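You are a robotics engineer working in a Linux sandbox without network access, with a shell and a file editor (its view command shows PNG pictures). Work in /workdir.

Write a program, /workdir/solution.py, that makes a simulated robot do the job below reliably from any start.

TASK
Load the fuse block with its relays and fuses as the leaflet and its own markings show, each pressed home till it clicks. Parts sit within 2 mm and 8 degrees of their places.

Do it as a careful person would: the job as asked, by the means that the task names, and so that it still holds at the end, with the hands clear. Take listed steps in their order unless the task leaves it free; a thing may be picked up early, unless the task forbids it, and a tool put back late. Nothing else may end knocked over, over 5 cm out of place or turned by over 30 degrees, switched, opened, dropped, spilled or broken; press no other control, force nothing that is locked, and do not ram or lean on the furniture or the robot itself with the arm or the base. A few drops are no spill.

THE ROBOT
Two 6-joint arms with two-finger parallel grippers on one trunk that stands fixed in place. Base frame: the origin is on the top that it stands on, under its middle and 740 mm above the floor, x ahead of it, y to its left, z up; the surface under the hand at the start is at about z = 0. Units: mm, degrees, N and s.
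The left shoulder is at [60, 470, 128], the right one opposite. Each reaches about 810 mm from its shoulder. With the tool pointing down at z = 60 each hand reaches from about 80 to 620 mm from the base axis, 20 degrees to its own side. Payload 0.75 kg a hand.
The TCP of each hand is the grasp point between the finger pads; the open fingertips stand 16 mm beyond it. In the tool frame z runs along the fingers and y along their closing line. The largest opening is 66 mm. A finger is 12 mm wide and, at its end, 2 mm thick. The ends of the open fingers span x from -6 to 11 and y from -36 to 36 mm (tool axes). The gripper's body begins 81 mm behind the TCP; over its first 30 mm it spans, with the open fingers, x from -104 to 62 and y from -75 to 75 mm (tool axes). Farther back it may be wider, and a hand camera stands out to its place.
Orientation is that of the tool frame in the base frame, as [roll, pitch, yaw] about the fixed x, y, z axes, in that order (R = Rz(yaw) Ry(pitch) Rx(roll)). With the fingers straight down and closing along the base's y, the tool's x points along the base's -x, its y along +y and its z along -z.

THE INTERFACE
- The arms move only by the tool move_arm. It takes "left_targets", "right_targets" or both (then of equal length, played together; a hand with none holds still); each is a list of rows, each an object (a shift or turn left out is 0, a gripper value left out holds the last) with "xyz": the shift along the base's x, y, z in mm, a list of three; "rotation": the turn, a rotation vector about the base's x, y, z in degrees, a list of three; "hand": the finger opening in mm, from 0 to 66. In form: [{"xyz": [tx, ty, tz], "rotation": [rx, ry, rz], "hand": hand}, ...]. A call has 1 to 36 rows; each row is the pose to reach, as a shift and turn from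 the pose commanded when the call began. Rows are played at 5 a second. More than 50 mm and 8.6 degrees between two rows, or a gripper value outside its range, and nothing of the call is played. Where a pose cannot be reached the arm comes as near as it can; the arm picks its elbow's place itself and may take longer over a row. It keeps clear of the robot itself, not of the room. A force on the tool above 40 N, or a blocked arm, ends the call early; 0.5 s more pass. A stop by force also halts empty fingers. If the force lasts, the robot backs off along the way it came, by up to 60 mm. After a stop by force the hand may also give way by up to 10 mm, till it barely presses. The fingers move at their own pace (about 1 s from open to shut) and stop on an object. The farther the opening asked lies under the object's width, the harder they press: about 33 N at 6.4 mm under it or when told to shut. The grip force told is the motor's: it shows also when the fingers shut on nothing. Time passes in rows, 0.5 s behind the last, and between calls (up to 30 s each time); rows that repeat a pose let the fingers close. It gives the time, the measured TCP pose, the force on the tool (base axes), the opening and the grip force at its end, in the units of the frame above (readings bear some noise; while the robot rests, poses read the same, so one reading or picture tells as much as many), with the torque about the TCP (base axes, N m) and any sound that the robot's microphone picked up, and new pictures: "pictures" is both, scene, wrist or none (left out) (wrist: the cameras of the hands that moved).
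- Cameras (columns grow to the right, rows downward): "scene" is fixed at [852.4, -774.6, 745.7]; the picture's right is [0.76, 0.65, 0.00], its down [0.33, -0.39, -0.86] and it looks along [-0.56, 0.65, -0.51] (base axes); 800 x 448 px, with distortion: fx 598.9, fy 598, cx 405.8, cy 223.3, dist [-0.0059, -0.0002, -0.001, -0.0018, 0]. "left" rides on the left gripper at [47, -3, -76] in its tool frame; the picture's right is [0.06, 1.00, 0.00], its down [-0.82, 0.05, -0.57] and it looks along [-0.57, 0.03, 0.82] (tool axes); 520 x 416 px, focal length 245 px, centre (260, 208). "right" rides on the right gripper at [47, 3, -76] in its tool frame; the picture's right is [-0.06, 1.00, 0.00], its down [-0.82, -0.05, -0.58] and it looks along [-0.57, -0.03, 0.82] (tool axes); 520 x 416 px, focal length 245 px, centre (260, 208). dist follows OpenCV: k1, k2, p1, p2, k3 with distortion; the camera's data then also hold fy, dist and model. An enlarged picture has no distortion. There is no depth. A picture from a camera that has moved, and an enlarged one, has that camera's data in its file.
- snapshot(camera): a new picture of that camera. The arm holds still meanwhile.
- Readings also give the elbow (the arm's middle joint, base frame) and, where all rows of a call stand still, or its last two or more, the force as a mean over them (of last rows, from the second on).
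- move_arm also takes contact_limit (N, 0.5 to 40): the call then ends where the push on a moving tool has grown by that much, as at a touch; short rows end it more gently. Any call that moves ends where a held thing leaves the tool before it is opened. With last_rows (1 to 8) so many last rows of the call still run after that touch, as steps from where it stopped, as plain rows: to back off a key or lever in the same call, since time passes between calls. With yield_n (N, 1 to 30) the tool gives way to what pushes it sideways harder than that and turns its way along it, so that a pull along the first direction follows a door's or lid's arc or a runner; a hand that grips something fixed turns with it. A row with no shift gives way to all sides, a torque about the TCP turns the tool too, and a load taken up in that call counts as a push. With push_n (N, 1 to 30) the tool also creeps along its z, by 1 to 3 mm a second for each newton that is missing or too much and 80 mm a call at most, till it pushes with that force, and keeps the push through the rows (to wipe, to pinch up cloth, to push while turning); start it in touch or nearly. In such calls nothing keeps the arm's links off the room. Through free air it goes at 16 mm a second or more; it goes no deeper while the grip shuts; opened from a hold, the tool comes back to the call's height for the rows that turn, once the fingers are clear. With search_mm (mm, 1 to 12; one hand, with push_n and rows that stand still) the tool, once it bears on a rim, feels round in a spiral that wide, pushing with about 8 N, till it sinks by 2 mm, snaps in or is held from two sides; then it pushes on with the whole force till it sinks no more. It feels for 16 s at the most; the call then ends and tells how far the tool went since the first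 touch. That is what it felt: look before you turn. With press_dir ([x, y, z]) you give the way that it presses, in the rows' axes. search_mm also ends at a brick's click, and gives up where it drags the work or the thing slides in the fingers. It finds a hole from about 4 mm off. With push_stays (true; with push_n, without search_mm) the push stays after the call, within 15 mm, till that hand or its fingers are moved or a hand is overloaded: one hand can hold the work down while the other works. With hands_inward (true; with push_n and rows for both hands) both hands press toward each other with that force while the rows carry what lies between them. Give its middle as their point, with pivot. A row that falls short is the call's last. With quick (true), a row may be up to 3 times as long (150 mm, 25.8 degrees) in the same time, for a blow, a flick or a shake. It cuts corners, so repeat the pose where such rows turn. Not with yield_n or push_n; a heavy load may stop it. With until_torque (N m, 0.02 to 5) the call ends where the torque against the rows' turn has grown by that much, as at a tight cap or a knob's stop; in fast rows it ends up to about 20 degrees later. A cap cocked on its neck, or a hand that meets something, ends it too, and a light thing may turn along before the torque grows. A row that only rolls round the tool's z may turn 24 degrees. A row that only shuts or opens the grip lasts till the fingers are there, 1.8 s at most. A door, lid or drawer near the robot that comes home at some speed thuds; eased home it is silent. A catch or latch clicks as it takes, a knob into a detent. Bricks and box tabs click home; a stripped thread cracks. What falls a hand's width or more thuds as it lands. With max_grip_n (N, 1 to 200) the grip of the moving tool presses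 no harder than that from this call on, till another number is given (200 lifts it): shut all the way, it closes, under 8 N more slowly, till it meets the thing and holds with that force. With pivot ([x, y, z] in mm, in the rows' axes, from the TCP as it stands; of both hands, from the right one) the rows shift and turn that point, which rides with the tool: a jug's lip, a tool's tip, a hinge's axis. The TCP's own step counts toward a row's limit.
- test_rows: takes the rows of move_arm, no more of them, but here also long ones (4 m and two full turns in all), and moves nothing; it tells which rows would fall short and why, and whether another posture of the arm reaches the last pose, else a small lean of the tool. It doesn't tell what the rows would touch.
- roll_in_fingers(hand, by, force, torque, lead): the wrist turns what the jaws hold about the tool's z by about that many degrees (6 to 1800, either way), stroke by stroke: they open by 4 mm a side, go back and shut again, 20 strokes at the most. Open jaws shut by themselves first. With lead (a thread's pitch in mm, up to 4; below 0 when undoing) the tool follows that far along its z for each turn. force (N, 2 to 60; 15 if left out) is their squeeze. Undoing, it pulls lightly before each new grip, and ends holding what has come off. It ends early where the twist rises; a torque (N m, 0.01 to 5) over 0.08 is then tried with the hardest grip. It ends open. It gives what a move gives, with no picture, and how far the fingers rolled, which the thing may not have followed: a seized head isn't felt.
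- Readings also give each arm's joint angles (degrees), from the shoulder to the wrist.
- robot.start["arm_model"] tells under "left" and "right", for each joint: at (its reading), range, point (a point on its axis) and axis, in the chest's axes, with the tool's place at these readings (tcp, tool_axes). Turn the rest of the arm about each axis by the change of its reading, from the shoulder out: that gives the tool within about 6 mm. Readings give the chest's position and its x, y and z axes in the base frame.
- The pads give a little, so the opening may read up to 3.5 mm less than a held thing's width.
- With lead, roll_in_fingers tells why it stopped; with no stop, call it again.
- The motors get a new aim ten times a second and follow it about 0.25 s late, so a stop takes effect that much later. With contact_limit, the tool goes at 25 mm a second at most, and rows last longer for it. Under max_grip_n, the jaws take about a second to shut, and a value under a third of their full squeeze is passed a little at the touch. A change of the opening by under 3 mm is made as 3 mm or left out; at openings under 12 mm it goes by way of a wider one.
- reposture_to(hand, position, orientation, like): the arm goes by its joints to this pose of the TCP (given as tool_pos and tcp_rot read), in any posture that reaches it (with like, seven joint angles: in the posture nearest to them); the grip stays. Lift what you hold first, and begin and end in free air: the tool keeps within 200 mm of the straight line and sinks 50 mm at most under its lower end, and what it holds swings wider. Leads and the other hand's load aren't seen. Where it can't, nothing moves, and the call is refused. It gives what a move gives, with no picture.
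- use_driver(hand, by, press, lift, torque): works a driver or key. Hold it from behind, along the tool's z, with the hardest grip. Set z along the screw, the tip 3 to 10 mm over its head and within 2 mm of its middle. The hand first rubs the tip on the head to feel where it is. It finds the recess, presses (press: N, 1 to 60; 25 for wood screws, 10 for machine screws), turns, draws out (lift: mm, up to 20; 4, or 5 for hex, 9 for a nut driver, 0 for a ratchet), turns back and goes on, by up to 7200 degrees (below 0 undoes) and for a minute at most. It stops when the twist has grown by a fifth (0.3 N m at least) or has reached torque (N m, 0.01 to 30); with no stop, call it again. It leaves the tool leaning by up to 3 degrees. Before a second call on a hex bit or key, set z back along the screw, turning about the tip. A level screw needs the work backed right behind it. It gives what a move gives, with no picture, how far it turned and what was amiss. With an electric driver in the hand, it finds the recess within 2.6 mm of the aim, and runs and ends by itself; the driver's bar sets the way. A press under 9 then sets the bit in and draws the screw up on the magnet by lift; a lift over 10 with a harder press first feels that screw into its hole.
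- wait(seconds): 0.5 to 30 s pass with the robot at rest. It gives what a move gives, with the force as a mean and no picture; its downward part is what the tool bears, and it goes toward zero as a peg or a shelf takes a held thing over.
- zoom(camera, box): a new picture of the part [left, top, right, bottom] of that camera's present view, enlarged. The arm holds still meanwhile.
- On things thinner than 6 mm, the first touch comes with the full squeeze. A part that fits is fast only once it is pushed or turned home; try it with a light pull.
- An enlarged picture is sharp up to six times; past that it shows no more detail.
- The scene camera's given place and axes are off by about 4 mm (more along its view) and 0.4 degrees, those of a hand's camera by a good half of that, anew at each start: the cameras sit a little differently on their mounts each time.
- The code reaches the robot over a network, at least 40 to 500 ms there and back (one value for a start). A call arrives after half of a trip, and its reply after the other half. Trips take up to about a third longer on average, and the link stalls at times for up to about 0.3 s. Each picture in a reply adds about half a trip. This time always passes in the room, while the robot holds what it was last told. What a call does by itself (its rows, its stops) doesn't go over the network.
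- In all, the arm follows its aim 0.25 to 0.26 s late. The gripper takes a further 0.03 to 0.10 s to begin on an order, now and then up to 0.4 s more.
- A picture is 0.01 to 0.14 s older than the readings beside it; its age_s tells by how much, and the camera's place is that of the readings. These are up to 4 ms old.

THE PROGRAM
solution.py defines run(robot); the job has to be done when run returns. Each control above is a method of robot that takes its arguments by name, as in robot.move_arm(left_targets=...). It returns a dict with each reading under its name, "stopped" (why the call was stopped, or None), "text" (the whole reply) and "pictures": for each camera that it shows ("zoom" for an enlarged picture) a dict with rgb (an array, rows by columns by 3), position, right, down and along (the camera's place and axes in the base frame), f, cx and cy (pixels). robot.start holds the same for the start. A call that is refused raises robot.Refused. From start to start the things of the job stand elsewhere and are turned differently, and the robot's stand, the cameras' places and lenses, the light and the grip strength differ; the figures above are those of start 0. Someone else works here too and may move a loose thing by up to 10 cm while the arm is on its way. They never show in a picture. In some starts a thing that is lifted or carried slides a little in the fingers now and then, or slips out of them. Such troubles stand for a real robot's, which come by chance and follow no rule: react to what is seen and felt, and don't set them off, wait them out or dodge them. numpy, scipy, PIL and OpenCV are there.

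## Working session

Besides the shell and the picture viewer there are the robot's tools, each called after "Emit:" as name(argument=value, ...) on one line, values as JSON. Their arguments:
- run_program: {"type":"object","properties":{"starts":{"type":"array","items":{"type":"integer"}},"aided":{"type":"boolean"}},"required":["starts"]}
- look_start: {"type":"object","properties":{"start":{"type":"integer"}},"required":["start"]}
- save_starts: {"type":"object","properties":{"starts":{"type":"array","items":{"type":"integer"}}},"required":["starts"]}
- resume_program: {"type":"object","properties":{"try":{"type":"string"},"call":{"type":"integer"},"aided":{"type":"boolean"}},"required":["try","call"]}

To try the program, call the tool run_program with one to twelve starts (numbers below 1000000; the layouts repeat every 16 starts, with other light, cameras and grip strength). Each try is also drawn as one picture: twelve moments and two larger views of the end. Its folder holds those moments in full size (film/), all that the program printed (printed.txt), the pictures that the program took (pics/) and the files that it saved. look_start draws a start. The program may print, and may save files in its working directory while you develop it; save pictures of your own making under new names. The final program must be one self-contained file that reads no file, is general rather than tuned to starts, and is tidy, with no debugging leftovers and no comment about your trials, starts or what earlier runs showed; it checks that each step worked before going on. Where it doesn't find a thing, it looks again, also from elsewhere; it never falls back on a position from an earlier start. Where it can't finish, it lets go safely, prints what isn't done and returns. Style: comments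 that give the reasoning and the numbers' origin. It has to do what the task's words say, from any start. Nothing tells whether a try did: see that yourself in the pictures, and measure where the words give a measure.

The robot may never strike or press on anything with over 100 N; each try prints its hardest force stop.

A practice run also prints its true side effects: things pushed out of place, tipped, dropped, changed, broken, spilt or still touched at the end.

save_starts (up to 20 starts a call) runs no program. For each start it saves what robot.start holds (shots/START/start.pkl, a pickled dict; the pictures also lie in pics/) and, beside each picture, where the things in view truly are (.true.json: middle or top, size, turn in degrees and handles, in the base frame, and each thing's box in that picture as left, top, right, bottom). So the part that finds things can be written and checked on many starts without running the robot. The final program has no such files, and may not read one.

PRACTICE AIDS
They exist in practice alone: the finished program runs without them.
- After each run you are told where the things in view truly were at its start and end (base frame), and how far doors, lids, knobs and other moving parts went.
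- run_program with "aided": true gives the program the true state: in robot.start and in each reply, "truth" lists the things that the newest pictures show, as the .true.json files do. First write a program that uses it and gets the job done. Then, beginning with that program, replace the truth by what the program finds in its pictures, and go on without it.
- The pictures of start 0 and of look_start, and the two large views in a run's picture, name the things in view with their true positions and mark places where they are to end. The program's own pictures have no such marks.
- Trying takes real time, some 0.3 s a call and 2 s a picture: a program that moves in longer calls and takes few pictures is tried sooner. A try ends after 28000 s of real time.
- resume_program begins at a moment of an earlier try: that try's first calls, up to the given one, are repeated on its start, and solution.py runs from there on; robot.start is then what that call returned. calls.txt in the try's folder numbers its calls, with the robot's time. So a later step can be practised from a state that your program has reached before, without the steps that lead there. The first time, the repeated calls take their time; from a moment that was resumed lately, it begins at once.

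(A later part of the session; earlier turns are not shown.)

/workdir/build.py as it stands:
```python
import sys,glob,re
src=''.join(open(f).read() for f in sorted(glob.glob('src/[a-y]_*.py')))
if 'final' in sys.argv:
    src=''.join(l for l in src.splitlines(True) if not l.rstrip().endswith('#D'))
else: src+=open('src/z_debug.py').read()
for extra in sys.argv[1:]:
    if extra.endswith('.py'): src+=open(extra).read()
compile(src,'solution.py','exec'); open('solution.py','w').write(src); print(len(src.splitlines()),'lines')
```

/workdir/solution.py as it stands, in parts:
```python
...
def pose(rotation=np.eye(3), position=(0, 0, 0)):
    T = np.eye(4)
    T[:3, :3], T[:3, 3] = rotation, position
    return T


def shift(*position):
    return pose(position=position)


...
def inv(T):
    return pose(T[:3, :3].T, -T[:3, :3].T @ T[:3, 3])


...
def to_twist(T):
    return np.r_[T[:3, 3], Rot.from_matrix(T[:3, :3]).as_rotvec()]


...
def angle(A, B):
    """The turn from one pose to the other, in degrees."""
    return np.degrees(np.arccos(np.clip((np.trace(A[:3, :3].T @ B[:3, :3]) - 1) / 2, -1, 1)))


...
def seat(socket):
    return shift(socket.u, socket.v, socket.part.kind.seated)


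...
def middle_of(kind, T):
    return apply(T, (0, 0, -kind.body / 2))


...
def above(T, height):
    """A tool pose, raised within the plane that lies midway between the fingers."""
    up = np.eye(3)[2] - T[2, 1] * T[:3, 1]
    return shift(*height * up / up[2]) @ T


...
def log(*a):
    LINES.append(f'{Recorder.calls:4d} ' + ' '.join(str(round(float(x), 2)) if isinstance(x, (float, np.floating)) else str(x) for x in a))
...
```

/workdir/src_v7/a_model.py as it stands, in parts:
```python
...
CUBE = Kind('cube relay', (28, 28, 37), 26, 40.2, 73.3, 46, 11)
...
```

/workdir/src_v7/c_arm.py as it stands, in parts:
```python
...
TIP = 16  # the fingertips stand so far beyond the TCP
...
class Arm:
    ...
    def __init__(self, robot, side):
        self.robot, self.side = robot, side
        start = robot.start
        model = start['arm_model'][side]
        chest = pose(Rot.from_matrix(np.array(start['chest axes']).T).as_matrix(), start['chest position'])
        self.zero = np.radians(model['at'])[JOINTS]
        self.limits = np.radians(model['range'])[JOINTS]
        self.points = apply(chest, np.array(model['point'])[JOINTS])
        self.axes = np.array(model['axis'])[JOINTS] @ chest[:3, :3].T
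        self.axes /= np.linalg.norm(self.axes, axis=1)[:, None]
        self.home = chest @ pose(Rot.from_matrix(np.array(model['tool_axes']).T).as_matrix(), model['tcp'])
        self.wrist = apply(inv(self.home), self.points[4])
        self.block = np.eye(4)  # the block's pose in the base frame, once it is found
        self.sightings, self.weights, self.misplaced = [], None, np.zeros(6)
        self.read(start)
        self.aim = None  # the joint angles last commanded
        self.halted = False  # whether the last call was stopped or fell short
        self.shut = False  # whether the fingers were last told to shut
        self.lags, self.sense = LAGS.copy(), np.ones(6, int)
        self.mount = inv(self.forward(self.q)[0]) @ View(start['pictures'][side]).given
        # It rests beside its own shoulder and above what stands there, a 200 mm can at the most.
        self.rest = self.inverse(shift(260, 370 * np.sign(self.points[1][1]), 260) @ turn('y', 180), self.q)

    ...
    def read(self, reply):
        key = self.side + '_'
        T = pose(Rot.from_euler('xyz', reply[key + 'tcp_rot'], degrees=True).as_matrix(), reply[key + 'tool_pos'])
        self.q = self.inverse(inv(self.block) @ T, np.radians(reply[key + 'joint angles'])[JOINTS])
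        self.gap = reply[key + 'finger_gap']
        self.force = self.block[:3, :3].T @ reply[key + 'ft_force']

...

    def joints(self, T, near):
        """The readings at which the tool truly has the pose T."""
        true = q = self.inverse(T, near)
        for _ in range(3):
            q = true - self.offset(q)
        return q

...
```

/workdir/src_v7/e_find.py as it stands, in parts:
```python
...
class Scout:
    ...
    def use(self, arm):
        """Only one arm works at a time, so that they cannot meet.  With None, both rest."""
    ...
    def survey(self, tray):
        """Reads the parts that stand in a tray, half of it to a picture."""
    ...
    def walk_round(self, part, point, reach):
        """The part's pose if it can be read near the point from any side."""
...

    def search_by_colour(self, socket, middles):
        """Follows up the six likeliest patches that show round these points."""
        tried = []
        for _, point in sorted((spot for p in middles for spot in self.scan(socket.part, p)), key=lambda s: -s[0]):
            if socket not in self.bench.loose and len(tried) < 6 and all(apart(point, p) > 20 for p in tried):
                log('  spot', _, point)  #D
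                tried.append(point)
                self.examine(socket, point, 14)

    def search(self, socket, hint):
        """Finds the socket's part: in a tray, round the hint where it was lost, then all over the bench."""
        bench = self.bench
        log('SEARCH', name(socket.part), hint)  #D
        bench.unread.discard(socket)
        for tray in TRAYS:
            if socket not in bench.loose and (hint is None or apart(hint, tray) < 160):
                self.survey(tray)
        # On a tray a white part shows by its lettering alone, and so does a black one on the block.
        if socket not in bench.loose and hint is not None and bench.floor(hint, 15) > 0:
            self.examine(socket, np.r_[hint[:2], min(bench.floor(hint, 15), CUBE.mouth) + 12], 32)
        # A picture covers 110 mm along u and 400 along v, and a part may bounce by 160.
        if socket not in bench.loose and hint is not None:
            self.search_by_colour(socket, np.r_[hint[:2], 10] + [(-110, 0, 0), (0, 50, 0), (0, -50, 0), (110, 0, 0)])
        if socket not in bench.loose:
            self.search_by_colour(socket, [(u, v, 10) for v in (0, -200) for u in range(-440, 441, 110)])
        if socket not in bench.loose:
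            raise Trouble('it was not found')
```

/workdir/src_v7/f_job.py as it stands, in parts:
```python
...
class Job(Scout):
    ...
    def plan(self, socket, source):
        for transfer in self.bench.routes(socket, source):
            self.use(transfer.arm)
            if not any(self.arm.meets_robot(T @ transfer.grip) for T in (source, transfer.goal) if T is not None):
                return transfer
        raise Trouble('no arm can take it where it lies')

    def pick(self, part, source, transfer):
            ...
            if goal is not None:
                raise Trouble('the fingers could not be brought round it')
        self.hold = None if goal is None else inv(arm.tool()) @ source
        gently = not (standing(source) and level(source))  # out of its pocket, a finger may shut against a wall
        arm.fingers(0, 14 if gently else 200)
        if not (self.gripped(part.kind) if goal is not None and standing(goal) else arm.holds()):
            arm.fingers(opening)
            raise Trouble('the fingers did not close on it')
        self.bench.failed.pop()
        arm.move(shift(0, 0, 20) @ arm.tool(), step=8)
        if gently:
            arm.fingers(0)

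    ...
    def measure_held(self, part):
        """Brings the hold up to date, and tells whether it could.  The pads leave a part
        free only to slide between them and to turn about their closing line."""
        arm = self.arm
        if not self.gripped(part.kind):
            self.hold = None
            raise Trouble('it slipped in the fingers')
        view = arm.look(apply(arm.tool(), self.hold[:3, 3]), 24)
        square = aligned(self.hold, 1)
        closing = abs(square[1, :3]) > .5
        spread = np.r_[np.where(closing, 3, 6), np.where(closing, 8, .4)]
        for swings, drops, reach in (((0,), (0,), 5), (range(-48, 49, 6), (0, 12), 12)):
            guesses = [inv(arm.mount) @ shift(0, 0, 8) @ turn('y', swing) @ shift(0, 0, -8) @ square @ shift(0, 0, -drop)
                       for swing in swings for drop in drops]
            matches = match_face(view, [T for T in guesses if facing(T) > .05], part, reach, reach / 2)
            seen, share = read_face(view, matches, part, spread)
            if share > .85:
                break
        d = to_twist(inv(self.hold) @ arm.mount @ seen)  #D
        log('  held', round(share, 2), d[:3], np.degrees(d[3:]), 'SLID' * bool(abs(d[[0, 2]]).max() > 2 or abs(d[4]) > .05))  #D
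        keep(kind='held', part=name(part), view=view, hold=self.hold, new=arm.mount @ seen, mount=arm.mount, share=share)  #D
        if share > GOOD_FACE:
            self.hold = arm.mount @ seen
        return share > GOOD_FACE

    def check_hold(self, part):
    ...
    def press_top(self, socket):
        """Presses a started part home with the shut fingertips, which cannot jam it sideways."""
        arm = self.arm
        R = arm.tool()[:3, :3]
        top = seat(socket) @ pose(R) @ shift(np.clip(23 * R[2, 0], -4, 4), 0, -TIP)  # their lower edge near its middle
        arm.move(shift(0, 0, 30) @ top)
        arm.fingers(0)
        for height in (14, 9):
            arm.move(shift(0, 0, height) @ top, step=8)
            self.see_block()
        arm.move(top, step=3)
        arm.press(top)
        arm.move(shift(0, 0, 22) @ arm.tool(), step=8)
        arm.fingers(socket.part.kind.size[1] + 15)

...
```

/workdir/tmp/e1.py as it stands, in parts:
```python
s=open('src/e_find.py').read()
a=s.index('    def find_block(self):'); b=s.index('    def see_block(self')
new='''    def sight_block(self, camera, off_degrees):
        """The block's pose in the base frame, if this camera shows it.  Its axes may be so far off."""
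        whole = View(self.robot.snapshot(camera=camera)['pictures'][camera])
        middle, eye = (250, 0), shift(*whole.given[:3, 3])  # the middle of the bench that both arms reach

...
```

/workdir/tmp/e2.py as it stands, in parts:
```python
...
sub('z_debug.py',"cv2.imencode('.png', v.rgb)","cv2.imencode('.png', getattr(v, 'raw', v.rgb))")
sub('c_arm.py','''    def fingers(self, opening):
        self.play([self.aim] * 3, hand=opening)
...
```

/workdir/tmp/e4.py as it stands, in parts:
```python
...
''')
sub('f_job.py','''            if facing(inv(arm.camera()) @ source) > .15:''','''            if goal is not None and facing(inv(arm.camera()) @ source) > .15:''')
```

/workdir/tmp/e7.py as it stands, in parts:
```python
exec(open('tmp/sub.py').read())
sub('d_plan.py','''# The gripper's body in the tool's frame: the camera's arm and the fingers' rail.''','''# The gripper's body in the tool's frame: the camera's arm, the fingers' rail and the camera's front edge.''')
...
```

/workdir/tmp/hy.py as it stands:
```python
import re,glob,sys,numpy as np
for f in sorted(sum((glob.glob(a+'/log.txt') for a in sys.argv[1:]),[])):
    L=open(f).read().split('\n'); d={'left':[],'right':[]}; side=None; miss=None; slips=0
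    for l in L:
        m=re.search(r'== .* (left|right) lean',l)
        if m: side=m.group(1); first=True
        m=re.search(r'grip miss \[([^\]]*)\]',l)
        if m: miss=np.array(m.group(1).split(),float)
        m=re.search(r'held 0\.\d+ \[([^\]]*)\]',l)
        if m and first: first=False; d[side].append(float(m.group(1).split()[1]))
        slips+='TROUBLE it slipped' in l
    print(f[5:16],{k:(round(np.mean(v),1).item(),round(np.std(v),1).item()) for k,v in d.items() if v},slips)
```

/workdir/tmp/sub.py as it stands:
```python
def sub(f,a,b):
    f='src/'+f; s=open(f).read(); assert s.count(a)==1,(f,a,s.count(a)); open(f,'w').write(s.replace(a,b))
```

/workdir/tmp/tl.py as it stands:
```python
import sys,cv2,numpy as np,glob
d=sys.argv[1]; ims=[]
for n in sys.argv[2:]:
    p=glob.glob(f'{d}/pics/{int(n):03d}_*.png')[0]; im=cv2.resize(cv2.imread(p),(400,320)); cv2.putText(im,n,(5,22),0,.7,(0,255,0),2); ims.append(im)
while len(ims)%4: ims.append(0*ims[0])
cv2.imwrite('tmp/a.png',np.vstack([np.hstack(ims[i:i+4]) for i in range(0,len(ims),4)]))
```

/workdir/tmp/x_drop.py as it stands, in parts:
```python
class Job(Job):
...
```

Emit:
run_program(starts=[83], aided=true)

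```text
start 83: the program ran to its end; ended at 1320 s after 878 calls; force stops 0; side effects: none; picture: runs/039_start83/film.png
truly, at the start (base frame, mm): black cube relay middle [113.0, -300.0, 22.0], turned 85.0 degrees; grey cube relay middle [63.0, -296.0, 22.0], turned 85.0 degrees; blue cube relay middle [117.0, -247.0, 22.0], turned 85.0 degrees; brown cube relay middle [67.0, -242.0, 22.0], turned 85.0 degrees; green micro relay middle [212.0, -309.0, 22.0], turned 85.0 degrees; red maxi fuse middle [139.0, 199.0, 20.0], turned 85.0 degrees; orange maxi fuse middle [99.0, 202.0, 20.0], turned 85.0 degrees; yellow maxi fuse middle [143.0, 253.0, 20.0], turned 85.0 degrees; blue maxi fuse middle [103.0, 256.0, 20.0], turned 85.0 degrees; pink cartridge fuse middle [218.0, 193.0, 24.0], turned 85.0 degrees; green cartridge fuse middle [179.0, 196.0, 24.0], turned 85.0 degrees; blue cartridge fuse middle [258.0, 189.0, 24.0], turned 85.0 degrees; red cartridge fuse middle [183.0, 250.0, 24.0], turned 85.0 degrees; yellow cartridge fuse middle [263.0, 243.0, 24.0], turned 85.0 degrees; pink cartridge fuse middle [223.0, 246.0, 24.0], turned 85.0 degrees
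truly, at the end (base frame, mm): black cube relay middle [99.0, -115.0, 55.0], turned 85.0 degrees; grey cube relay middle [104.0, -53.0, 55.0], turned 85.0 degrees; blue cube relay middle [109.0, 9.0, 55.0], turned 85.0 degrees; brown cube relay middle [114.0, 71.0, 55.0], turned 85.0 degrees; white micro relay middle [149.0, -122.0, 55.0], turned 85.0 degrees; green micro relay middle [153.0, -74.0, 55.0], turned 85.0 degrees; black micro relay middle [157.0, -26.0, 55.0], turned 85.0 degrees; red maxi fuse middle [161.0, 24.0, 53.0], turned 85.0 degrees; orange maxi fuse middle [165.0, 71.0, 53.0], turned 85.0 degrees; yellow maxi fuse middle [213.0, 68.0, 53.0], turned 85.0 degrees; blue maxi fuse middle [209.0, 20.0, 53.0], turned 85.0 degrees; pink cartridge fuse middle [197.0, -133.0, 48.0], turned 85.0 degrees; green cartridge fuse middle [199.0, -110.0, 48.0], turned 86.0 degrees; blue cartridge fuse middle [200.0, -86.0, 48.0], turned 85.0 degrees; red cartridge fuse middle [203.0, -62.0, 48.0], turned 86.0 degrees; yellow cartridge fuse middle [204.0, -38.0, 48.0], turned 85.0 degrees
brown cube relay START: it slipped out of the fingers
brown cube relay START: its top no longer shows between the fingers
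```

```bash
cd /workdir && python tmp/hy.py 'runs/039*'; sed -n 23,60p runs/039_start83/log.txt | cut -c1-260; grep -n "TROUBLE\|==\|SEARCH" runs/039_start83/log.txt | cut -c1-160; for f in runs/030_start55 runs/02[0-5]*; do grep -H "left the tool" -B4 $f/log.txt 2>/dev/null| cut -c1-330 | head -6; done | head -50
```

```text
039_start83 {'left': (-1.7, 0.4), 'right': (-1.6, 5.2)} 1
  42 stock grey cube relay PUMP [-277.67   68.83   40.2 ] [105. 100.  92.]
  44 == brown cube relay START right lean 2.0 goal [93.  50.  73.3  0.   0.   0. ]
  47   part 0.96 [-224.97   68.86   41.76] [-0.12 -0.35 -0.03]
  47   grip miss [ 2.95  0.02 34.18]
  49   part 0.96 [-224.95   69.17   41.46] [-0.37 -0.41 -0.04]
  49   grip miss [ 0.33 -0.44 23.75]
  51   part 0.95 [-225.3    68.84   41.53] [-0.41 -0.31 -0.09]
  51   grip miss [-0.13  0.33  1.29]
  55   ! stopped in row 9 (right hand): the held thing left the tool [reset] [] [-0.68 -0.25  0.3 ] 0.0
  56 TROUBLE it slipped out of the fingers
  58 SEARCH brown cube relay START [-76.7   58.91 122.65]
  60   outline 0.3 [-104.69   51.13   59.  ] [180.   0.   0.]
  64   move miss [ 0.84 -1.75 -5.29] [ 0.11 -0.96  0.39  0.22 -0.11 -0.04] [0 1 1 0 0 0]
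  65   deck 32 [-3.42 -6.58 -0.4 ] [-0.09  0.37 -0.25] 10
  66   read at [-76.7   58.91  58.  ] 0 [-10.91 -68.77 174.4 ] [  36.79 -159.33  -50.7 ]
  68   deck 19 [-1.5   1.38 -0.46] [ 0.31  0.01 -0.08] 10
  69   read at [-76.7   58.91  58.  ] 0 [-149.7   -59.61  179.58] [ 47.23 155.6   49.5 ]
  71   no deck 2
  72   read at [-76.7   58.91  58.  ] 0 [-212.85   58.72  179.65] [109.84 103.58  32.68]
  79   move miss [3.33 1.34 5.08] [-0.22 -0.26  1.3  -0.09 -0.51 -0.21] [1 0 0 1 1 1]
  85   spot 0.34 [-190.99  -65.37   10.  ]
  92   outline 0.87 [-175.34  -58.64   13.  ] [179.83   7.85   0.  ]
  97   no deck 7
  98   read at [-175.34  -58.64   13.  ] 0 [-109.67 -178.53  179.13] [  38.16 -159.5   -50.62]
 100   no deck 0
 101   read at [-175.34  -58.64   13.  ] 0 [-245.11 -177.24  179.23] [ 46.5  155.48  49.31]
 103   no deck 0
 104   read at [-175.34  -58.64   13.  ] 0 [-311.49  -56.73  180.85] [110.15 103.39  32.68]
 106   no deck 0
 107   read at [-175.34  -58.64   13.  ] 0 [-241.82   60.64  180.59] [141.62  33.35  10.55]
 109   no deck 3
 110   read at [-175.34  -58.64   13.  ] 0 [-105.82   59.02  178.47] [139.69 -42.   -13.66]
 112   deck 22 [ 2.96 -5.91  0.14] [-0.51 -0.04 -0.16] 10
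 113   read at [-175.34  -58.64   13.  ] 0 [-35.31 -66.09 178.86] [ 103.85 -110.53  -34.35]
 114   test right hand would fall short: row 3, 4 (row 3: joint 6 at its end (1 is at the shoulder); short by 77.0 mm and 171.0 degrees; another posture of the arm reaches the last pose)
 115   test right hand would fall short: row 3, 4 (row 3: joint 6 at its end (1 is at the shoulder); short by 64.0 mm and 180.0 degrees; another posture of the arm reaches the last pose)
 115 == blue cube relay MAIN right lean 0.0 goal [31.  50.  73.3  0.   0.   0. ]
 121   part 0.91 [-224.53   14.61   40.62] [ 0.02 -0.1  -0.08]
24:  44 == brown cube relay START right lean 2.0 goal [93.  50.  73.3  0.   0.   0. ]
32:  56 TROUBLE it slipped out of the fingers
33:  58 SEARCH brown cube relay START [-76.7   58.91 122.65]
59: 115 == blue cube relay MAIN right lean 0.0 goal [31.  50.  73.3  0.   0.   0. ]
93: 159 == grey cube relay PUMP right lean 0.0 goal [-31.   50.   73.3   0.    0.    0. ]
148: 222 == black cube relay FAN right lean 0.0 goal [-93.   50.   73.3   0.    0.    0. ]
182: 263 == brown cube relay START right lean 20.0 goal None
186: 284 SEARCH brown cube relay START [-238.47 -236.3    56.93]
196: 307 == brown cube relay START right lean 44.0 goal [-277.33   18.5    40.2     0.      0.      0.  ]
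210: 333 TROUBLE its top no longer shows between the fingers
211: 346 SEARCH brown cube relay START [-240.58 -238.     56.2 ]
217: 363 == brown cube relay START right lean 44.0 goal [-277.33   18.5    40.2     0.      0.      0.  ]
235: 393 == brown cube relay START right lean 2.0 goal [93.  50.  73.3  0.   0.   0. ]
269: 437 == black micro relay WIPE right lean 0.0 goal [ 0.  -1.  73.3  0.   0.   0. ]
315: 490 == green micro relay FOG right lean 0.0 goal [-48.   -1.   73.3   0.    0.    0. ]
351: 533 == white micro relay HORN right lean 0.0 goal [-96.   -1.   73.3   0.    0.    0. ]
379: 572 == red maxi fuse 50 left lean 0.0 goal [50.  -1.  69.3  0.   0.   0. ]
405: 607 == blue maxi fuse 60 left lean 0.0 goal [ 50.  -49.   69.3   0.    0.    0. ]
428: 638 == orange maxi fuse 40 left lean 0.0 goal [98.  -1.  69.3  0.   0.   0. ]
448: 666 == yellow maxi fuse 20 left lean 0.0 goal [ 98.  -49.   69.3   0.    0.    0. ]
469: 694 == pink cartridge fuse 30 left lean 18.0 goal [-104.   -49.    61.3    0.     0.     0. ]
494: 726 == green cartridge fuse 40 left lean 14.0 goal [-80.  -49.   61.3   0.    0.    0. ]
515: 754 == blue cartridge fuse 20 left lean 8.0 goal [-56.  -49.   61.3   0.    0.    0. ]
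536: 782 == red cartridge fuse 50 left lean 4.0 goal [-32.  -49.   61.3   0.    0.    0. ]
560: 813 == yellow cartridge fuse 60 left lean 0.0 goal [ -8.  -49.   61.3   0.    0.    0. ]
583: 844 == pink cartridge fuse 30 left lean 0.0 goal [ 16.  -49.   61.3   0.    0.    0. ]
runs/030_start55/log.txt- 268   part 0.93 [-223.42  -26.76   38.27] [ 0.24 -0.43  0.34]
runs/030_start55/log.txt- 268   grip miss [ 0.51  0.22 24.53]
runs/030_start55/log.txt- 270   part 0.93 [-223.38  -26.98   37.98] [ 0.32 -0.41  0.28]
runs/030_start55/log.txt- 270   grip miss [0.18 0.55 0.87]
runs/030_start55/log.txt: 273   ! stopped in row 5 (left hand): the held thing left the tool [reset] [] [ 0.21 -0.6  -1.3 ] 0.0
--
runs/022_start2/log.txt- 249   part 0.83 [264.15 -51.95  16.79] [ 22.75 113.94 114.33]
runs/022_start2/log.txt- 249   grip miss [ 0.35  1.47 23.86]
runs/022_start2/log.txt- 251   part 0.78 [263.96 -51.62  17.34] [ 23.95 113.92 112.9 ]
runs/022_start2/log.txt- 251   grip miss [-0.98  0.35  1.77]
runs/022_start2/log.txt: 253   ! stopped in row 4 (right hand): the held thing left the tool [reset] [] [ 0.09 -0.8  -3.5 ] 0.0
runs/025_start0/log.txt- 228   part 0.91 [179.13  38.73   5.32] [-77.59  75.15 -62.89]
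runs/025_start0/log.txt- 228   grip miss [-0.46 -0.48 23.68]
runs/025_start0/log.txt- 230   part 0.92 [179.55  38.58   5.56] [-77.62  75.39 -62.86]
runs/025_start0/log.txt- 230   grip miss [-1.24  1.6   1.42]
runs/025_start0/log.txt: 233   ! stopped in row 5 (left hand): the held thing left the tool [reset] ['heard: thud'] [-0.68 -0.71 -2.2 ] 0.0
```

```bash
cd /workdir && cat > tmp/map.py <<'E'
import sys,glob,os
d=sys.argv[1]; a,b=int(sys.argv[2]),int(sys.argv[3])
pics=iter(sorted((int(os.path.basename(p).split('_')[0]) for p in glob.glob(d+'/pics/*.png') if '/000_' not in p)))
o=[]
for l in open(d+'/calls.txt'):
    n,t,_,k=l.split()[:4]; p=next(pics) if k in('zoom','snapshot') else ''
    if a<=int(n)<=b: o.append(f'{n}{k[0]}{p}')
print(' '.join(o))
E
python tmp/map.py runs/038_start83 130 420; python tmp/map.py runs/038_start83 850 936
```

```text
130m 131z154 132m 133z156 134m 135m 136m 137m 138r 139m 140z164 141z165 142m 143z168 144m 145m 146m 147m 148z174 149m 150z177 151m 152z180 153m 154z183 155m 156z186 157m 158m 159m 160m 161s192 162m 163s194 164m 165s196 166m 167s199 168m 169z201 170m 171m 172m 173m 174s207 175z208 176m 177s210 178z211 179m 180s213 181z214 182m 183s217 184z218 185m 186s220 187z221 188m 189m 190m 191m 192z227 193m 194m 195m 196m 197s233 198z234 199m 200s236 201z237 202m 203s239 204z240 205m 206s243 207z244 208m 209s246 210z247 211m 212s249 213z250 214t 215t 216m 217m 218m 219m 220m 221z259 222m 223z261 224m 225z263 226m 227m 228m 229m 230s269 231z270 232m 233s272 234z273 235m 236s275 237z276 238m 239r 240m 241s281 242z282 243m 244m 245m 246m 247m 248m 249s289 250z290 251t 252t 253m 254m 255m 256z296 257m 258z298 259m 260z300 261m 262m 263m 264m 265s306 266z307 267m 268s309 269z310 270m 271s312 272z313 273m 274r 275m 276s318 277z319 278m 279m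 280m 281m 282m 283m 284m 285s327 286z328 287t 288m 289m 290m 291m 292m 293m 294m 295m 296t 297m 298m 299r 300m 301z344 302z345 303m 304s347 305m 306s349 307m 308s351 309m 310s353 311m 312z355 313m 314m 315m 316m 317s361 318z362 319m 320s364 321z365 322m 323s367 324z368 325m 326z370 327m 328m 329m 330m 331s376 332z377 333m 334s379 335z380 336m 337s382 338z383 339m 340s385 341z386 342m 343s389 344z390 345t 346t 347m 348m 349z395 350m 351z397 352m 353z399 354m 355m 356m 357m 358m 359m 360m 361m 362m 363r 364m 365m 366t 367t 368m 369m 370m 371z418 372m 373z420 374m 375z422 376m 377z424 378m 379m 380m 381m 382s429 383z430 384m 385s432 386z433 387m 388s435 389z436 390m 391r 392m 393s441 394z442 395m 396m 397m 398m 399m 400m 401s449 402z450 403t 404t 405m 406m 407z455 408m 409z457 410m 411z459 412m 413m 414m 415m 416s464 417z465 418m 419s467 420z468
850m 851m 852z911 853z912 854t 855t 856m 857m 858z917 859m 860m 861z920 862z921 863t 864t 865m 866m 867m 868m 869z928 870m 871z930 872m 873z932 874m 875m 876m 877m 878m 879m 880m 881r 882m 883z943 884m 885z945 886m 887z947 888m 889z949 890m 891r 892m 893m 894t 895t 896m 897m 898m 899z959 900m 901z961 902m 903z963 904m 905m 906m 907m 908s968 909z969 910m 911s971 912z972 913m 914s974 915z975 916m 917s977 918z978 919m 920s980 921z981 922m 923r 924m 925s986 926z987 927m 928m 929m 930m 931m 932m 933s994 934z995 935m 936m
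```

```bash
cd /workdir && python tmp/map.py runs/038_start83 780 850; python tmp/tl.py runs/038_start83 168 192 194 201 227 344 345 355 395 397 399 424 912 917 932 949
```

```text
780m 781m 782m 783z841 784m 785z843 786m 787z845 788m 789m 790m 791m 792s850 793z851 794m 795s853 796z854 797m 798s856 799z857 800m 801r 802m 803m 804s862 805z863 806m 807m 808r 809t 810t 811m 812m 813m 814m 815z873 816m 817z875 818m 819z878 820m 821m 822r 823m 824m 825z884 826z885 827t 828t 829m 830m 831z890 832m 833m 834z893 835z894 836t 837t 838m 839m 840z899 841m 842m 843z902 844z903 845t 846t 847m 848m 849z908 850m
```

View /workdir/tmp/a.png

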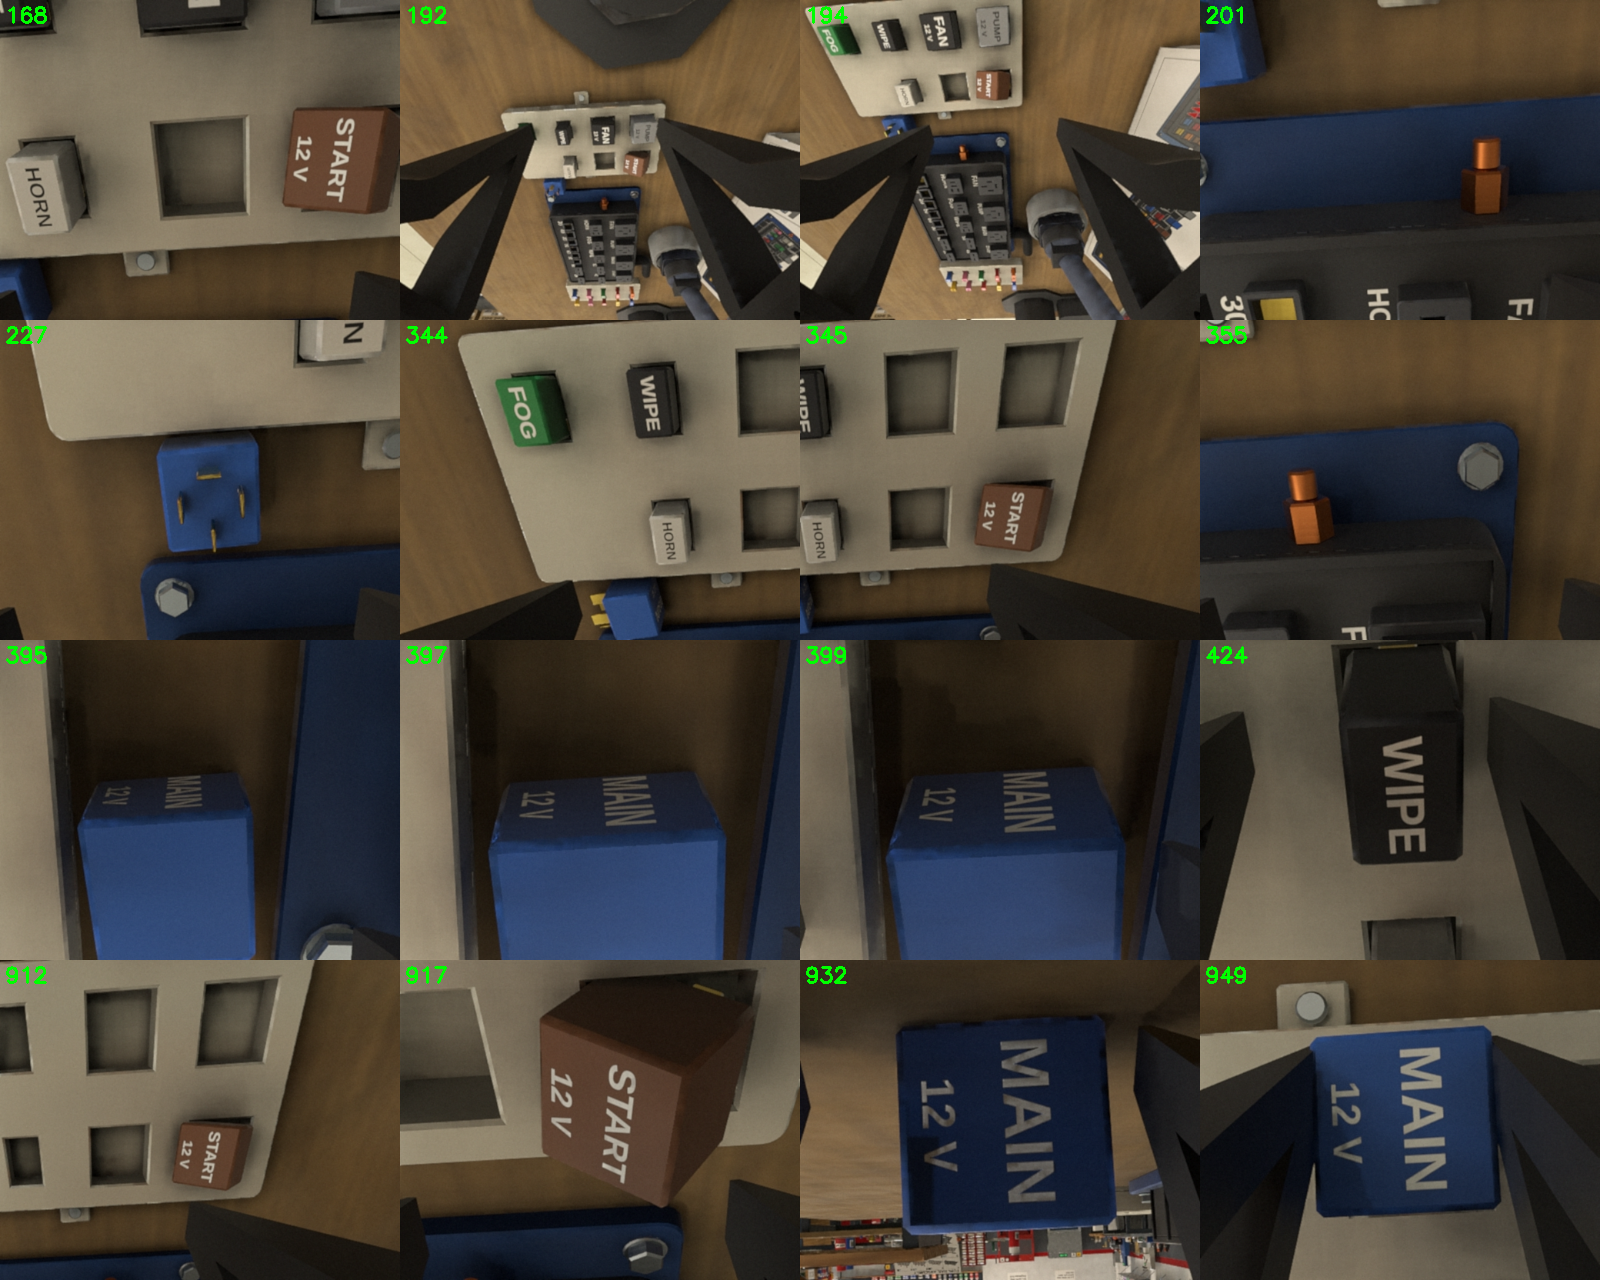

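```bash
cd /workdir && python tmp/map.py runs/038_start78 520 767; echo; python tmp/map.py runs/034_start71 560 718
```

```text
520z567 521m 522z569 523m 524m 525m 526m 527s575 528z576 529m 530s578 531z579 532m 533s581 534z582 535m 536r 537m 538m 539s587 540z588 541t 542t 543m 544m 545m 546z594 547m 548z596 549m 550z598 551m 552m 553m 554m 555s603 556z604 557m 558s607 559z608 560m 561s610 562z611 563m 564r 565m 566m 567s616 568z617 569t 570t 571t 572t 573t 574m 575m 576m 577z626 578m 579z628 580m 581z630 582m 583m 584m 585m 586r 587m 588z637 589m 590m 591m 592m 593s643 594z644 595m 596s646 597z647 598m 599s649 600z650 601m 602s653 603z654 604m 605s656 606m 607s658 608m 609s660 610m 611s662 612m 613z664 614m 615m 616m 617m 618s669 619z670 620m 621s673 622z674 623m 624s676 625z677 626m 627s679 628z680 629m 630s682 631z683 632t 633t 634t 635t 636t 637t 638t 639m 640m 641m 642m 643m 644z696 645m 646z698 647m 648z700 649m 650m 651m 652m 653s706 654z707 655m 656s709 657z710 658m 659s712 660z713 661m 662s715 663z716 664m 665r 666m 667m 668s721 669z722 670t 671t 672m 673m 674m 675z728 676m 677z730 678m 679r 680z733 681m 682m 683m 684m 685m 686m 687m 688m 689m 690m 691m 692r 693m 694m 695t 696t 697m 698m 699m 700m 701m 702m 703m 704m 705z760 706m 707z762 708m 709z764 710m 711z766 712m 713m 714m 715m 716m 717r 718m 719m 720m 721m 722z777 723m 724z779 725m 726z781 727m 728z783 729m 730z785 731m 732r 733m 734m 735t 736t 737m 738m 739m 740m 741m 742m 743z799 744m 745z801 746m 747z803 748m 749m 750m 751m 752s808 753z809 754m 755s811 756z812 757m 758s814 759z815 760m 761r 762m 763m 764s820 765z821 766m 767m

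560m 561r 562m 563z613 564z614 565m 566z616 567m 568m 569m 570m 571s622 572z623 573m 574s625 575z626 576m 577s628 578z629 579m 580s632 581z633 582m 583s635 584z636 585m 586s638 587z639 588m 589m 590m 591m 592s645 593m 594s647 595m 596s649 597m 598s651 599m 600z653 601m 602z655 603m 604z657 605t 606t 607m 608m 609z662 610m 611z664 612m 613z666 614m 615m 616m 617m 618s672 619z673 620m 621s675 622z676 623m 624s678 625z679 626m 627r 628m 629m 630s684 631z685 632t 633t 634m 635m 636m 637z691 638m 639z693 640m 641z695 642m 643m 644m 645m 646m 647m 648m 649r 650m 651m 652t 653t 654m 655m 656m 657z712 658m 659z714 660m 661r 662z717 663m 664m 665m 666m 667m 668m 669m 670m 671m 672z727 673m 674z729 675m 676z731 677m 678z733 679m 680r 681m 682m 683t 684t 685m 686m 687m 688z744 689m 690z746 691m 692z748 693m 694m 695m 696m 697m 698m 699m 700s756 701z757 702m 703s759 704z760 705m 706s762 707z763 708m 709s765 710z766 711m 712r 713m 714m 715s771 716z772 717m 718m
```

```bash
cd /workdir && python tmp/map.py runs/034_start71 545 562; sed -n '555,562p' runs/034_start71/calls.txt; sed -n '580,587p' runs/038_start78/calls.txt; python tmp/tl.py runs/038_start78 626 628 630 664; cp tmp/a.png tmp/b.png; python tmp/tl.py runs/034_start71 $(python tmp/map.py runs/034_start71 545 562 | grep -o 'z[0-9]*' | tr -d z | tail -3) 655; python -c "
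import cv2,numpy as np
cv2.imwrite('tmp/a.png',np.vstack([cv2.imread('tmp/b.png'),cv2.imread('tmp/a.png')]))"
```

```text
545s595 546z596 547t 548t 549m 550m 551m 552z602 553m 554z604 555m 556z606 557m 558m 559m 560m 561r 562m
555 696.9 s move_arm
556 697.0 s zoom
557 698.7 s move_arm
558 700.3 s move_arm
559 701.9 s move_arm
560 704.5 s move_arm
561 705.3 s reposture_to
562 707.7 s move_arm
580 806.5 s move_arm
581 806.7 s zoom
582 808.5 s move_arm
583 810.2 s move_arm
584 811.9 s move_arm
585 815.1 s move_arm
586 816.0 s reposture_to
587 817.7 s move_arm
```

View /workdir/tmp/a.png

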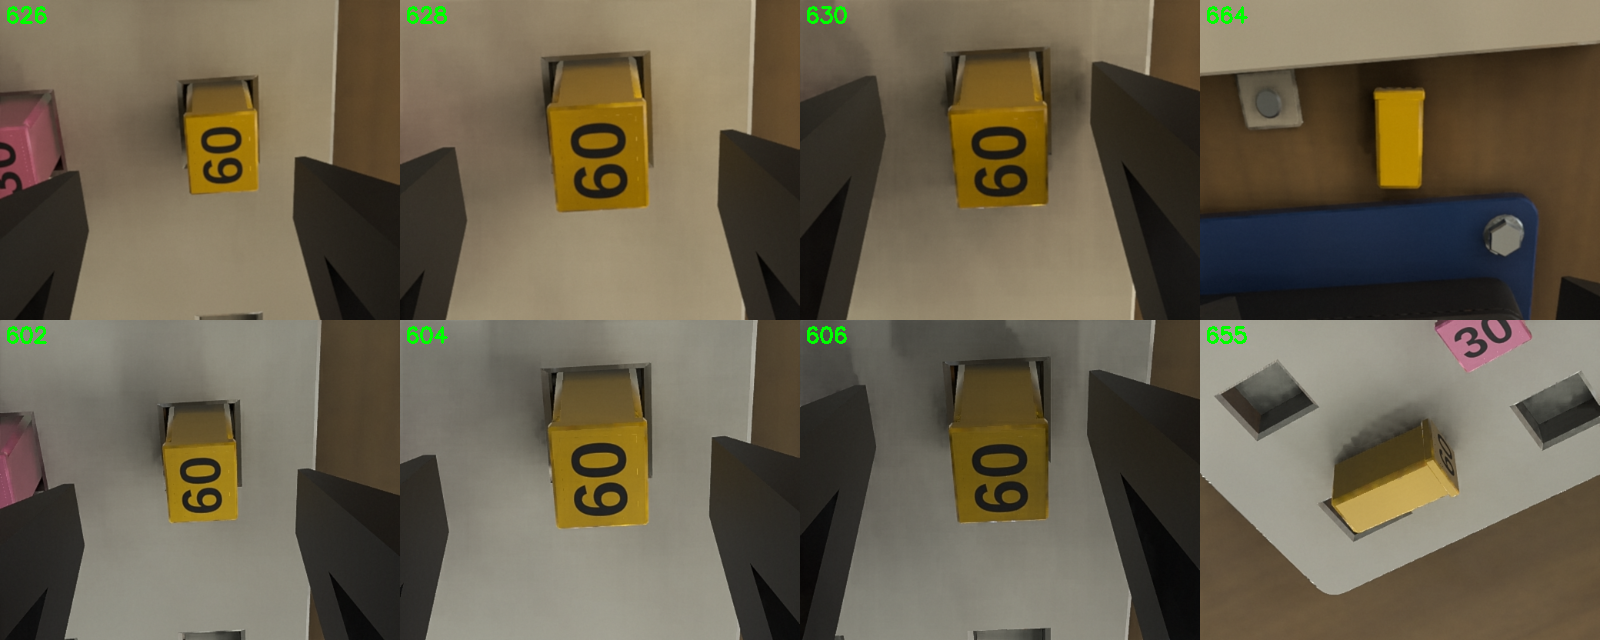

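```bash
cd /workdir && cat tmp/x_drop.py; grep -n "def plan" -A10 src/f_job.py; python - <<'E'
exec(open('tmp/sub.py').read())
sub('e_find.py','''    def search_by_colour(self, socket, middles):
''','''    def check_lean(self, socket):
        """A part that fell back into its pocket may lean there by 20 degrees, yet pass for upright from above."""
        upright = self.bench.loose.pop(socket)
        found = self.walk_round(socket.part, middle_of(socket.part.kind, upright), 14)
        if found is None or angle(found, upright) > 45:
            found = upright
        log('  lean', to_twist(inv(upright) @ found) * [1, 1, 1, 57, 57, 57])  #D
        self.bench.loose[socket] = shift(*(upright - found)[:2, 3], 0) @ found

    def search_by_colour(self, socket, middles):
''')
sub('e_find.py','''                self.survey(tray)
        # On a tray''','''                self.survey(tray)
        if socket in bench.loose:
            return self.check_lean(socket)
        # On a tray''')
sub('c_arm.py','''        # It rests beside its own shoulder''','''        self.off_centre = []  # how far along the closing line the camera has seen held parts
        # It rests beside its own shoulder''')
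sub('c_arm.py','''    def joints(self, T, near):
''','''    def centred(self, T):
        """The tool pose that has T midway between the fingers: the camera sits up to 5 mm aside on its mount."""
        return T @ shift(0, -np.median(self.off_centre or [0]), 0)

    def joints(self, T, near):
''')
sub('f_job.py','''            self.use(transfer.arm)
''','''            self.use(transfer.arm)
            transfer = transfer._replace(grip=self.arm.centred(transfer.grip))
''')
sub('f_job.py','''            self.hold = arm.mount @ seen
''','''            self.hold = arm.mount @ seen
            arm.off_centre.append(np.clip(self.hold[1, 3], -6, 6))
''')
sub('f_job.py','''        top = seat(socket) @ pose(R) @ shift(np.clip(23 * R[2, 0], -4, 4), 0, -TIP)  # their lower edge near its middle
''','''        edge = np.clip(23 * R[2, 0], -4, 4)  # brings their lower edge near its middle
        top = arm.centred(seat(socket) @ pose(R) @ shift(edge, 0, -TIP))
''')
sub('f_job.py','''        self.bench.failed.pop()
''','''        self.bench.failed.pop()
        if not arm.off_centre and not gently:
            self.measure_held(part)
''')
E
python build.py; grep -n "def pick" -A48 solution.py | tail -22
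```

```text
class Job(Job):
    N = 6
    def pick(self, part, source, transfer):
        super().pick(part, source, transfer)
        if part in self.todrop and transfer.goal is not None:
            self.todrop.remove(part); rng = self.rng; arm = self.arm
            back = arm.tool(); mode = rng.choice(list('AABC')); a = rng.uniform(0, 6.3); off = np.array([np.cos(a), np.sin(a), 0])
            if mode == 'A': T = shift(*off * rng.uniform(3, 8)) @ at_height(back, rng.uniform(60, 110))
            else:
                f = rng.uniform(0, 1) if mode == 'B' else 1
                T = at_height(shift(*f * (transfer.goal - source)[:3, 3]) @ back, 126)
                self.travel(T)
                if mode == 'C':
                    self.see_block()
                    T = shift(*off * rng.uniform(0, 4)) @ shift(0, 0, part.kind.mouth + part.kind.size[2] - part.kind.seated + rng.uniform(6, 25)) @ transfer.goal @ inv(self.hold)
            self.hold = None
            arm.move(T, step=12); arm.fingers(arm.gap + 12); arm.move(at_height(arm.tool(), 126)); arm.fingers(0)
            r = self.robot.move_arm(**{arm.side + '_targets': [{}]}, pictures='both')
            for t in r['truth'] if isinstance(r['truth'], list) else r['truth'].get('things', []):
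                if t['name'].startswith(part.colour) and part.kind.name.split()[0] in t['name']:
                    log('DROPPED', mode, name(part), T[:2, 3], apply(inv(arm.block), t.get('centre', t.get('top'))), [v for k, v in t.items() if k not in ('centre', 'name', 'box', 'size')])
                    break
            else: log('DROPPED', mode, name(part), T[:2, 3])
            raise Trouble('it slipped out of the fingers')

    def load(self, sockets):
        if not hasattr(self, 'rng'):
            self.rng = np.random.default_rng(int(abs(self.robot.start['left_tool_pos'][0]) * 10))
            self.chosen = list({s.part.colour: s for s in [SOCKETS[i] for i in self.rng.permutation(16)[:self.N]]}.values())
            self.todrop = [s.part for s in self.chosen]
        super().load(sockets)
        if len(sockets) == 17:
            print('OUTCOME', [(name(s.part), s in self.bench.done) for s in SOCKETS if s not in self.bench.done])


_run = run
def run(robot):
    global print
    import builtins
    print = lambda *a: builtins.print(*a) if str(a[0]).startswith('OUTCOME') else None
    _run(robot)
13:    def plan(self, socket, source):
14-        for transfer in self.bench.routes(socket, source):
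15-            self.use(transfer.arm)
16-            if not any(self.arm.meets_robot(T @ transfer.grip) for T in (source, transfer.goal) if T is not None):
17-                return transfer
18-        raise Trouble('no arm can take it where it lies')
19-
20-    def pick(self, part, source, transfer):
21-        """Takes the part up, after checking in close pictures that the fingers are round it."""
22-        arm, grip, opening, goal = transfer
23-        self.bench.failed.append((arm, source @ grip))  # until it has worked
1706 lines
1393-        self.hold = None if goal is None else inv(arm.tool()) @ source
1394-        gently = not (standing(source) and level(source))  # out of its pocket, a finger may shut against a wall
1395-        arm.fingers(0, 14 if gently else 200)
1396-        if not (self.gripped(part.kind) if goal is not None and standing(goal) else arm.holds()):
1397-            arm.fingers(opening)
1398-            raise Trouble('the fingers did not close on it')
1399-        self.bench.failed.pop()
1400-        if not arm.off_centre and not gently:
1401-            self.measure_held(part)
1402-        arm.move(shift(0, 0, 20) @ arm.tool(), step=8)
1403-        if gently:
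1404-            arm.fingers(0)
1405-
1406-    def gripped(self, kind):
1407-        return abs(self.arm.gap + 1 - abs(self.hold[1, :2]) @ kind.size[:2]) < 3  # the pads give by about 1 mm
1408-
1409-    def measure_held(self, part):
1410-        """Brings the hold up to date, and tells whether it could.  The pads leave a part
1411-        free only to slide between them and to turn about their closing line."""
1412-        arm = self.arm
1413-        if not self.gripped(part.kind):
1414-            self.hold = None
```

```bash
cd /workdir && cat > tmp/x_cubes.py <<'E'

STEPS = (CUBE,)
_load = Job.load
Job.load = lambda self, sockets: None if len(sockets) == 17 else _load(self, sockets)
_run = run
def run(robot):
    global print
    import builtins
    print = lambda *a: None if str(a[0]).startswith('Not done') and 'cube' not in a[0] else builtins.print(*a)
    _run(robot)
E
sed -e "s/mode = rng.choice(list('AABC'))/mode = 'A'/" -e "s/T = shift(\*off \* rng.uniform(3, 8)) @ at_height(back, rng.uniform(60, 110))/T = shift(*off * rng.uniform(2.5, 6)) @ shift(0, 0, rng.uniform(-8, 12)) @ back/" -e "s/N = 6/N = 10/" tmp/x_drop.py > tmp/x_low.py; diff tmp/x_drop.py tmp/x_low.py | grep -c '^>'; python build.py tmp/x_cubes.py
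```

```text
3
1716 lines
```

Emit:
resume_program(try="038_start83", call=54, aided=true)

```text
start 83: the program crashed; ended at 86 s after 0 calls; force stops 0; side effects: none; picture: runs/040_start83/film.png
truly, at the start (base frame, mm): black cube relay middle [113.0, -300.0, 22.0], turned 85.0 degrees; grey cube relay middle [63.0, -296.0, 22.0], turned 85.0 degrees; blue cube relay middle [117.0, -247.0, 22.0], turned 85.0 degrees; brown cube relay middle [67.0, -242.0, 22.0], turned 85.0 degrees; green micro relay middle [212.0, -309.0, 22.0], turned 85.0 degrees; red maxi fuse middle [139.0, 199.0, 20.0], turned 85.0 degrees; orange maxi fuse middle [99.0, 202.0, 20.0], turned 85.0 degrees; yellow maxi fuse middle [143.0, 253.0, 20.0], turned 85.0 degrees; blue maxi fuse middle [103.0, 256.0, 20.0], turned 85.0 degrees; pink cartridge fuse middle [218.0, 193.0, 24.0], turned 85.0 degrees; green cartridge fuse middle [179.0, 196.0, 24.0], turned 85.0 degrees; blue cartridge fuse middle [258.0, 189.0, 24.0], turned 85.0 degrees; red cartridge fuse middle [183.0, 250.0, 24.0], turned 85.0 degrees; yellow cartridge fuse middle [263.0, 243.0, 24.0], turned 85.0 degrees; pink cartridge fuse middle [223.0, 246.0, 24.0], turned 85.0 degrees
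truly, at the end (base frame, mm): black cube relay middle [113.0, -300.0, 22.0], turned 85.0 degrees; grey cube relay middle [63.0, -296.0, 22.0], turned 85.0 degrees; blue cube relay middle [117.0, -247.0, 22.0], turned 85.0 degrees; brown cube relay middle [69.0, -243.0, 24.0], turned 78.0 degrees; white micro relay middle [167.0, -251.0, 22.0], turned 85.0 degrees; green micro relay middle [212.0, -309.0, 22.0], turned 85.0 degrees; black micro relay middle [162.0, -305.0, 22.0], turned 85.0 degrees; red maxi fuse middle [139.0, 199.0, 20.0], turned 85.0 degrees; orange maxi fuse middle [99.0, 202.0, 20.0], turned 85.0 degrees; yellow maxi fuse middle [143.0, 253.0, 20.0], turned 85.0 degrees; blue maxi fuse middle [103.0, 256.0, 20.0], turned 85.0 degrees; pink cartridge fuse middle [218.0, 193.0, 24.0], turned 85.0 degrees; green cartridge fuse middle [179.0, 196.0, 24.0], turned 85.0 degrees; blue cartridge fuse middle [258.0, 189.0, 24.0], turned 85.0 degrees; red cartridge fuse middle [183.0, 250.0, 24.0], turned 85.0 degrees; yellow cartridge fuse middle [263.0, 243.0, 24.0], turned 85.0 degrees
Traceback (most recent call last):
  File "solution.py", line 1716, in run
    _run(robot)
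    ~~~~^^^^^^^
  File "solution.py", line 1672, in run
    job = Job(Listening(robot))
  File "solution.py", line 1354, in __init__
    super().__init__(robot)
    ~~~~~~~~~~~~~~~~^^^^^^^
  File "solution.py", line 1074, in __init__
    self.arms = [Arm(robot, 'left'), Arm(robot, 'right')]
                 ~~~^^^^^^^^^^^^^^^
  File "solution.py", line 601, in __init__
    self.mount = inv(self.forward(self.q)[0]) @ View(start['pictures'][side]).given
                                                     ~~~~~~~~~~~~~~~~~^^^^^^
KeyError: 'left'
```

```bash
cd /workdir && cat > tmp/x_res.py <<'E'

_run2 = run
def run(robot):
    pics = {c: robot.snapshot(camera=c) for c in ('left', 'right', 'scene')}
    robot.start.update({k: v for k, v in robot.wait(seconds=.5).items() if k != 'pictures'})
    robot.start['pictures'] = {c: r['pictures'][c] for c, r in pics.items()}
    _run2(robot)
E
python build.py tmp/x_cubes.py tmp/x_res.py
```

```text
1723 lines
```

Emit:
resume_program(try="038_start83", call=54, aided=true)

```text
start 83: the program ran to its end; ended at 650 s after 317 calls; force stops 1, the hardest at 56 N; side effects: none; picture: runs/041_start83/film.png
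truly, at the start (base frame, mm): black cube relay middle [113.0, -300.0, 22.0], turned 85.0 degrees; grey cube relay middle [63.0, -296.0, 22.0], turned 85.0 degrees; blue cube relay middle [117.0, -247.0, 22.0], turned 85.0 degrees; brown cube relay middle [67.0, -242.0, 22.0], turned 85.0 degrees; green micro relay middle [212.0, -309.0, 22.0], turned 85.0 degrees; red maxi fuse middle [139.0, 199.0, 20.0], turned 85.0 degrees; orange maxi fuse middle [99.0, 202.0, 20.0], turned 85.0 degrees; yellow maxi fuse middle [143.0, 253.0, 20.0], turned 85.0 degrees; blue maxi fuse middle [103.0, 256.0, 20.0], turned 85.0 degrees; pink cartridge fuse middle [218.0, 193.0, 24.0], turned 85.0 degrees; green cartridge fuse middle [179.0, 196.0, 24.0], turned 85.0 degrees; blue cartridge fuse middle [258.0, 189.0, 24.0], turned 85.0 degrees; red cartridge fuse middle [183.0, 250.0, 24.0], turned 85.0 degrees; yellow cartridge fuse middle [263.0, 243.0, 24.0], turned 85.0 degrees; pink cartridge fuse middle [223.0, 246.0, 24.0], turned 85.0 degrees
truly, at the end (base frame, mm): black cube relay middle [99.0, -115.0, 55.0], turned 86.0 degrees; grey cube relay middle [104.0, -53.0, 55.0], turned 85.0 degrees; blue cube relay middle [109.0, 9.0, 55.0], turned 86.0 degrees; brown cube relay middle [70.0, -243.0, 24.0], turned 77.0 degrees; white micro relay middle [167.0, -251.0, 22.0], turned 85.0 degrees; green micro relay middle [212.0, -309.0, 22.0], turned 85.0 degrees; black micro relay middle [162.0, -305.0, 22.0], turned 85.0 degrees; red maxi fuse middle [139.0, 199.0, 20.0], turned 85.0 degrees; orange maxi fuse middle [99.0, 202.0, 20.0], turned 85.0 degrees; yellow maxi fuse middle [143.0, 253.0, 20.0], turned 85.0 degrees; blue maxi fuse middle [103.0, 256.0, 20.0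], turned 85.0 degrees; pink cartridge fuse middle [218.0, 193.0, 24.0], turned 85.0 degrees; green cartridge fuse middle [179.0, 196.0, 24.0], turned 85.0 degrees; blue cartridge fuse middle [258.0, 189.0, 24.0], turned 85.0 degrees; red cartridge fuse middle [183.0, 250.0, 24.0], turned 85.0 degrees; yellow cartridge fuse middle [263.0, 243.0, 24.0], turned 85.0 degrees
brown cube relay START: the fingers could not be brought round it
brown cube relay START: something is in the way of the fingers
brown cube relay START: something is in the way of the fingers
brown cube relay START: something is in the way of the fingers
brown cube relay START: something is in the way of the fingers
Not done: the brown cube relay START is not home in its socket.
```

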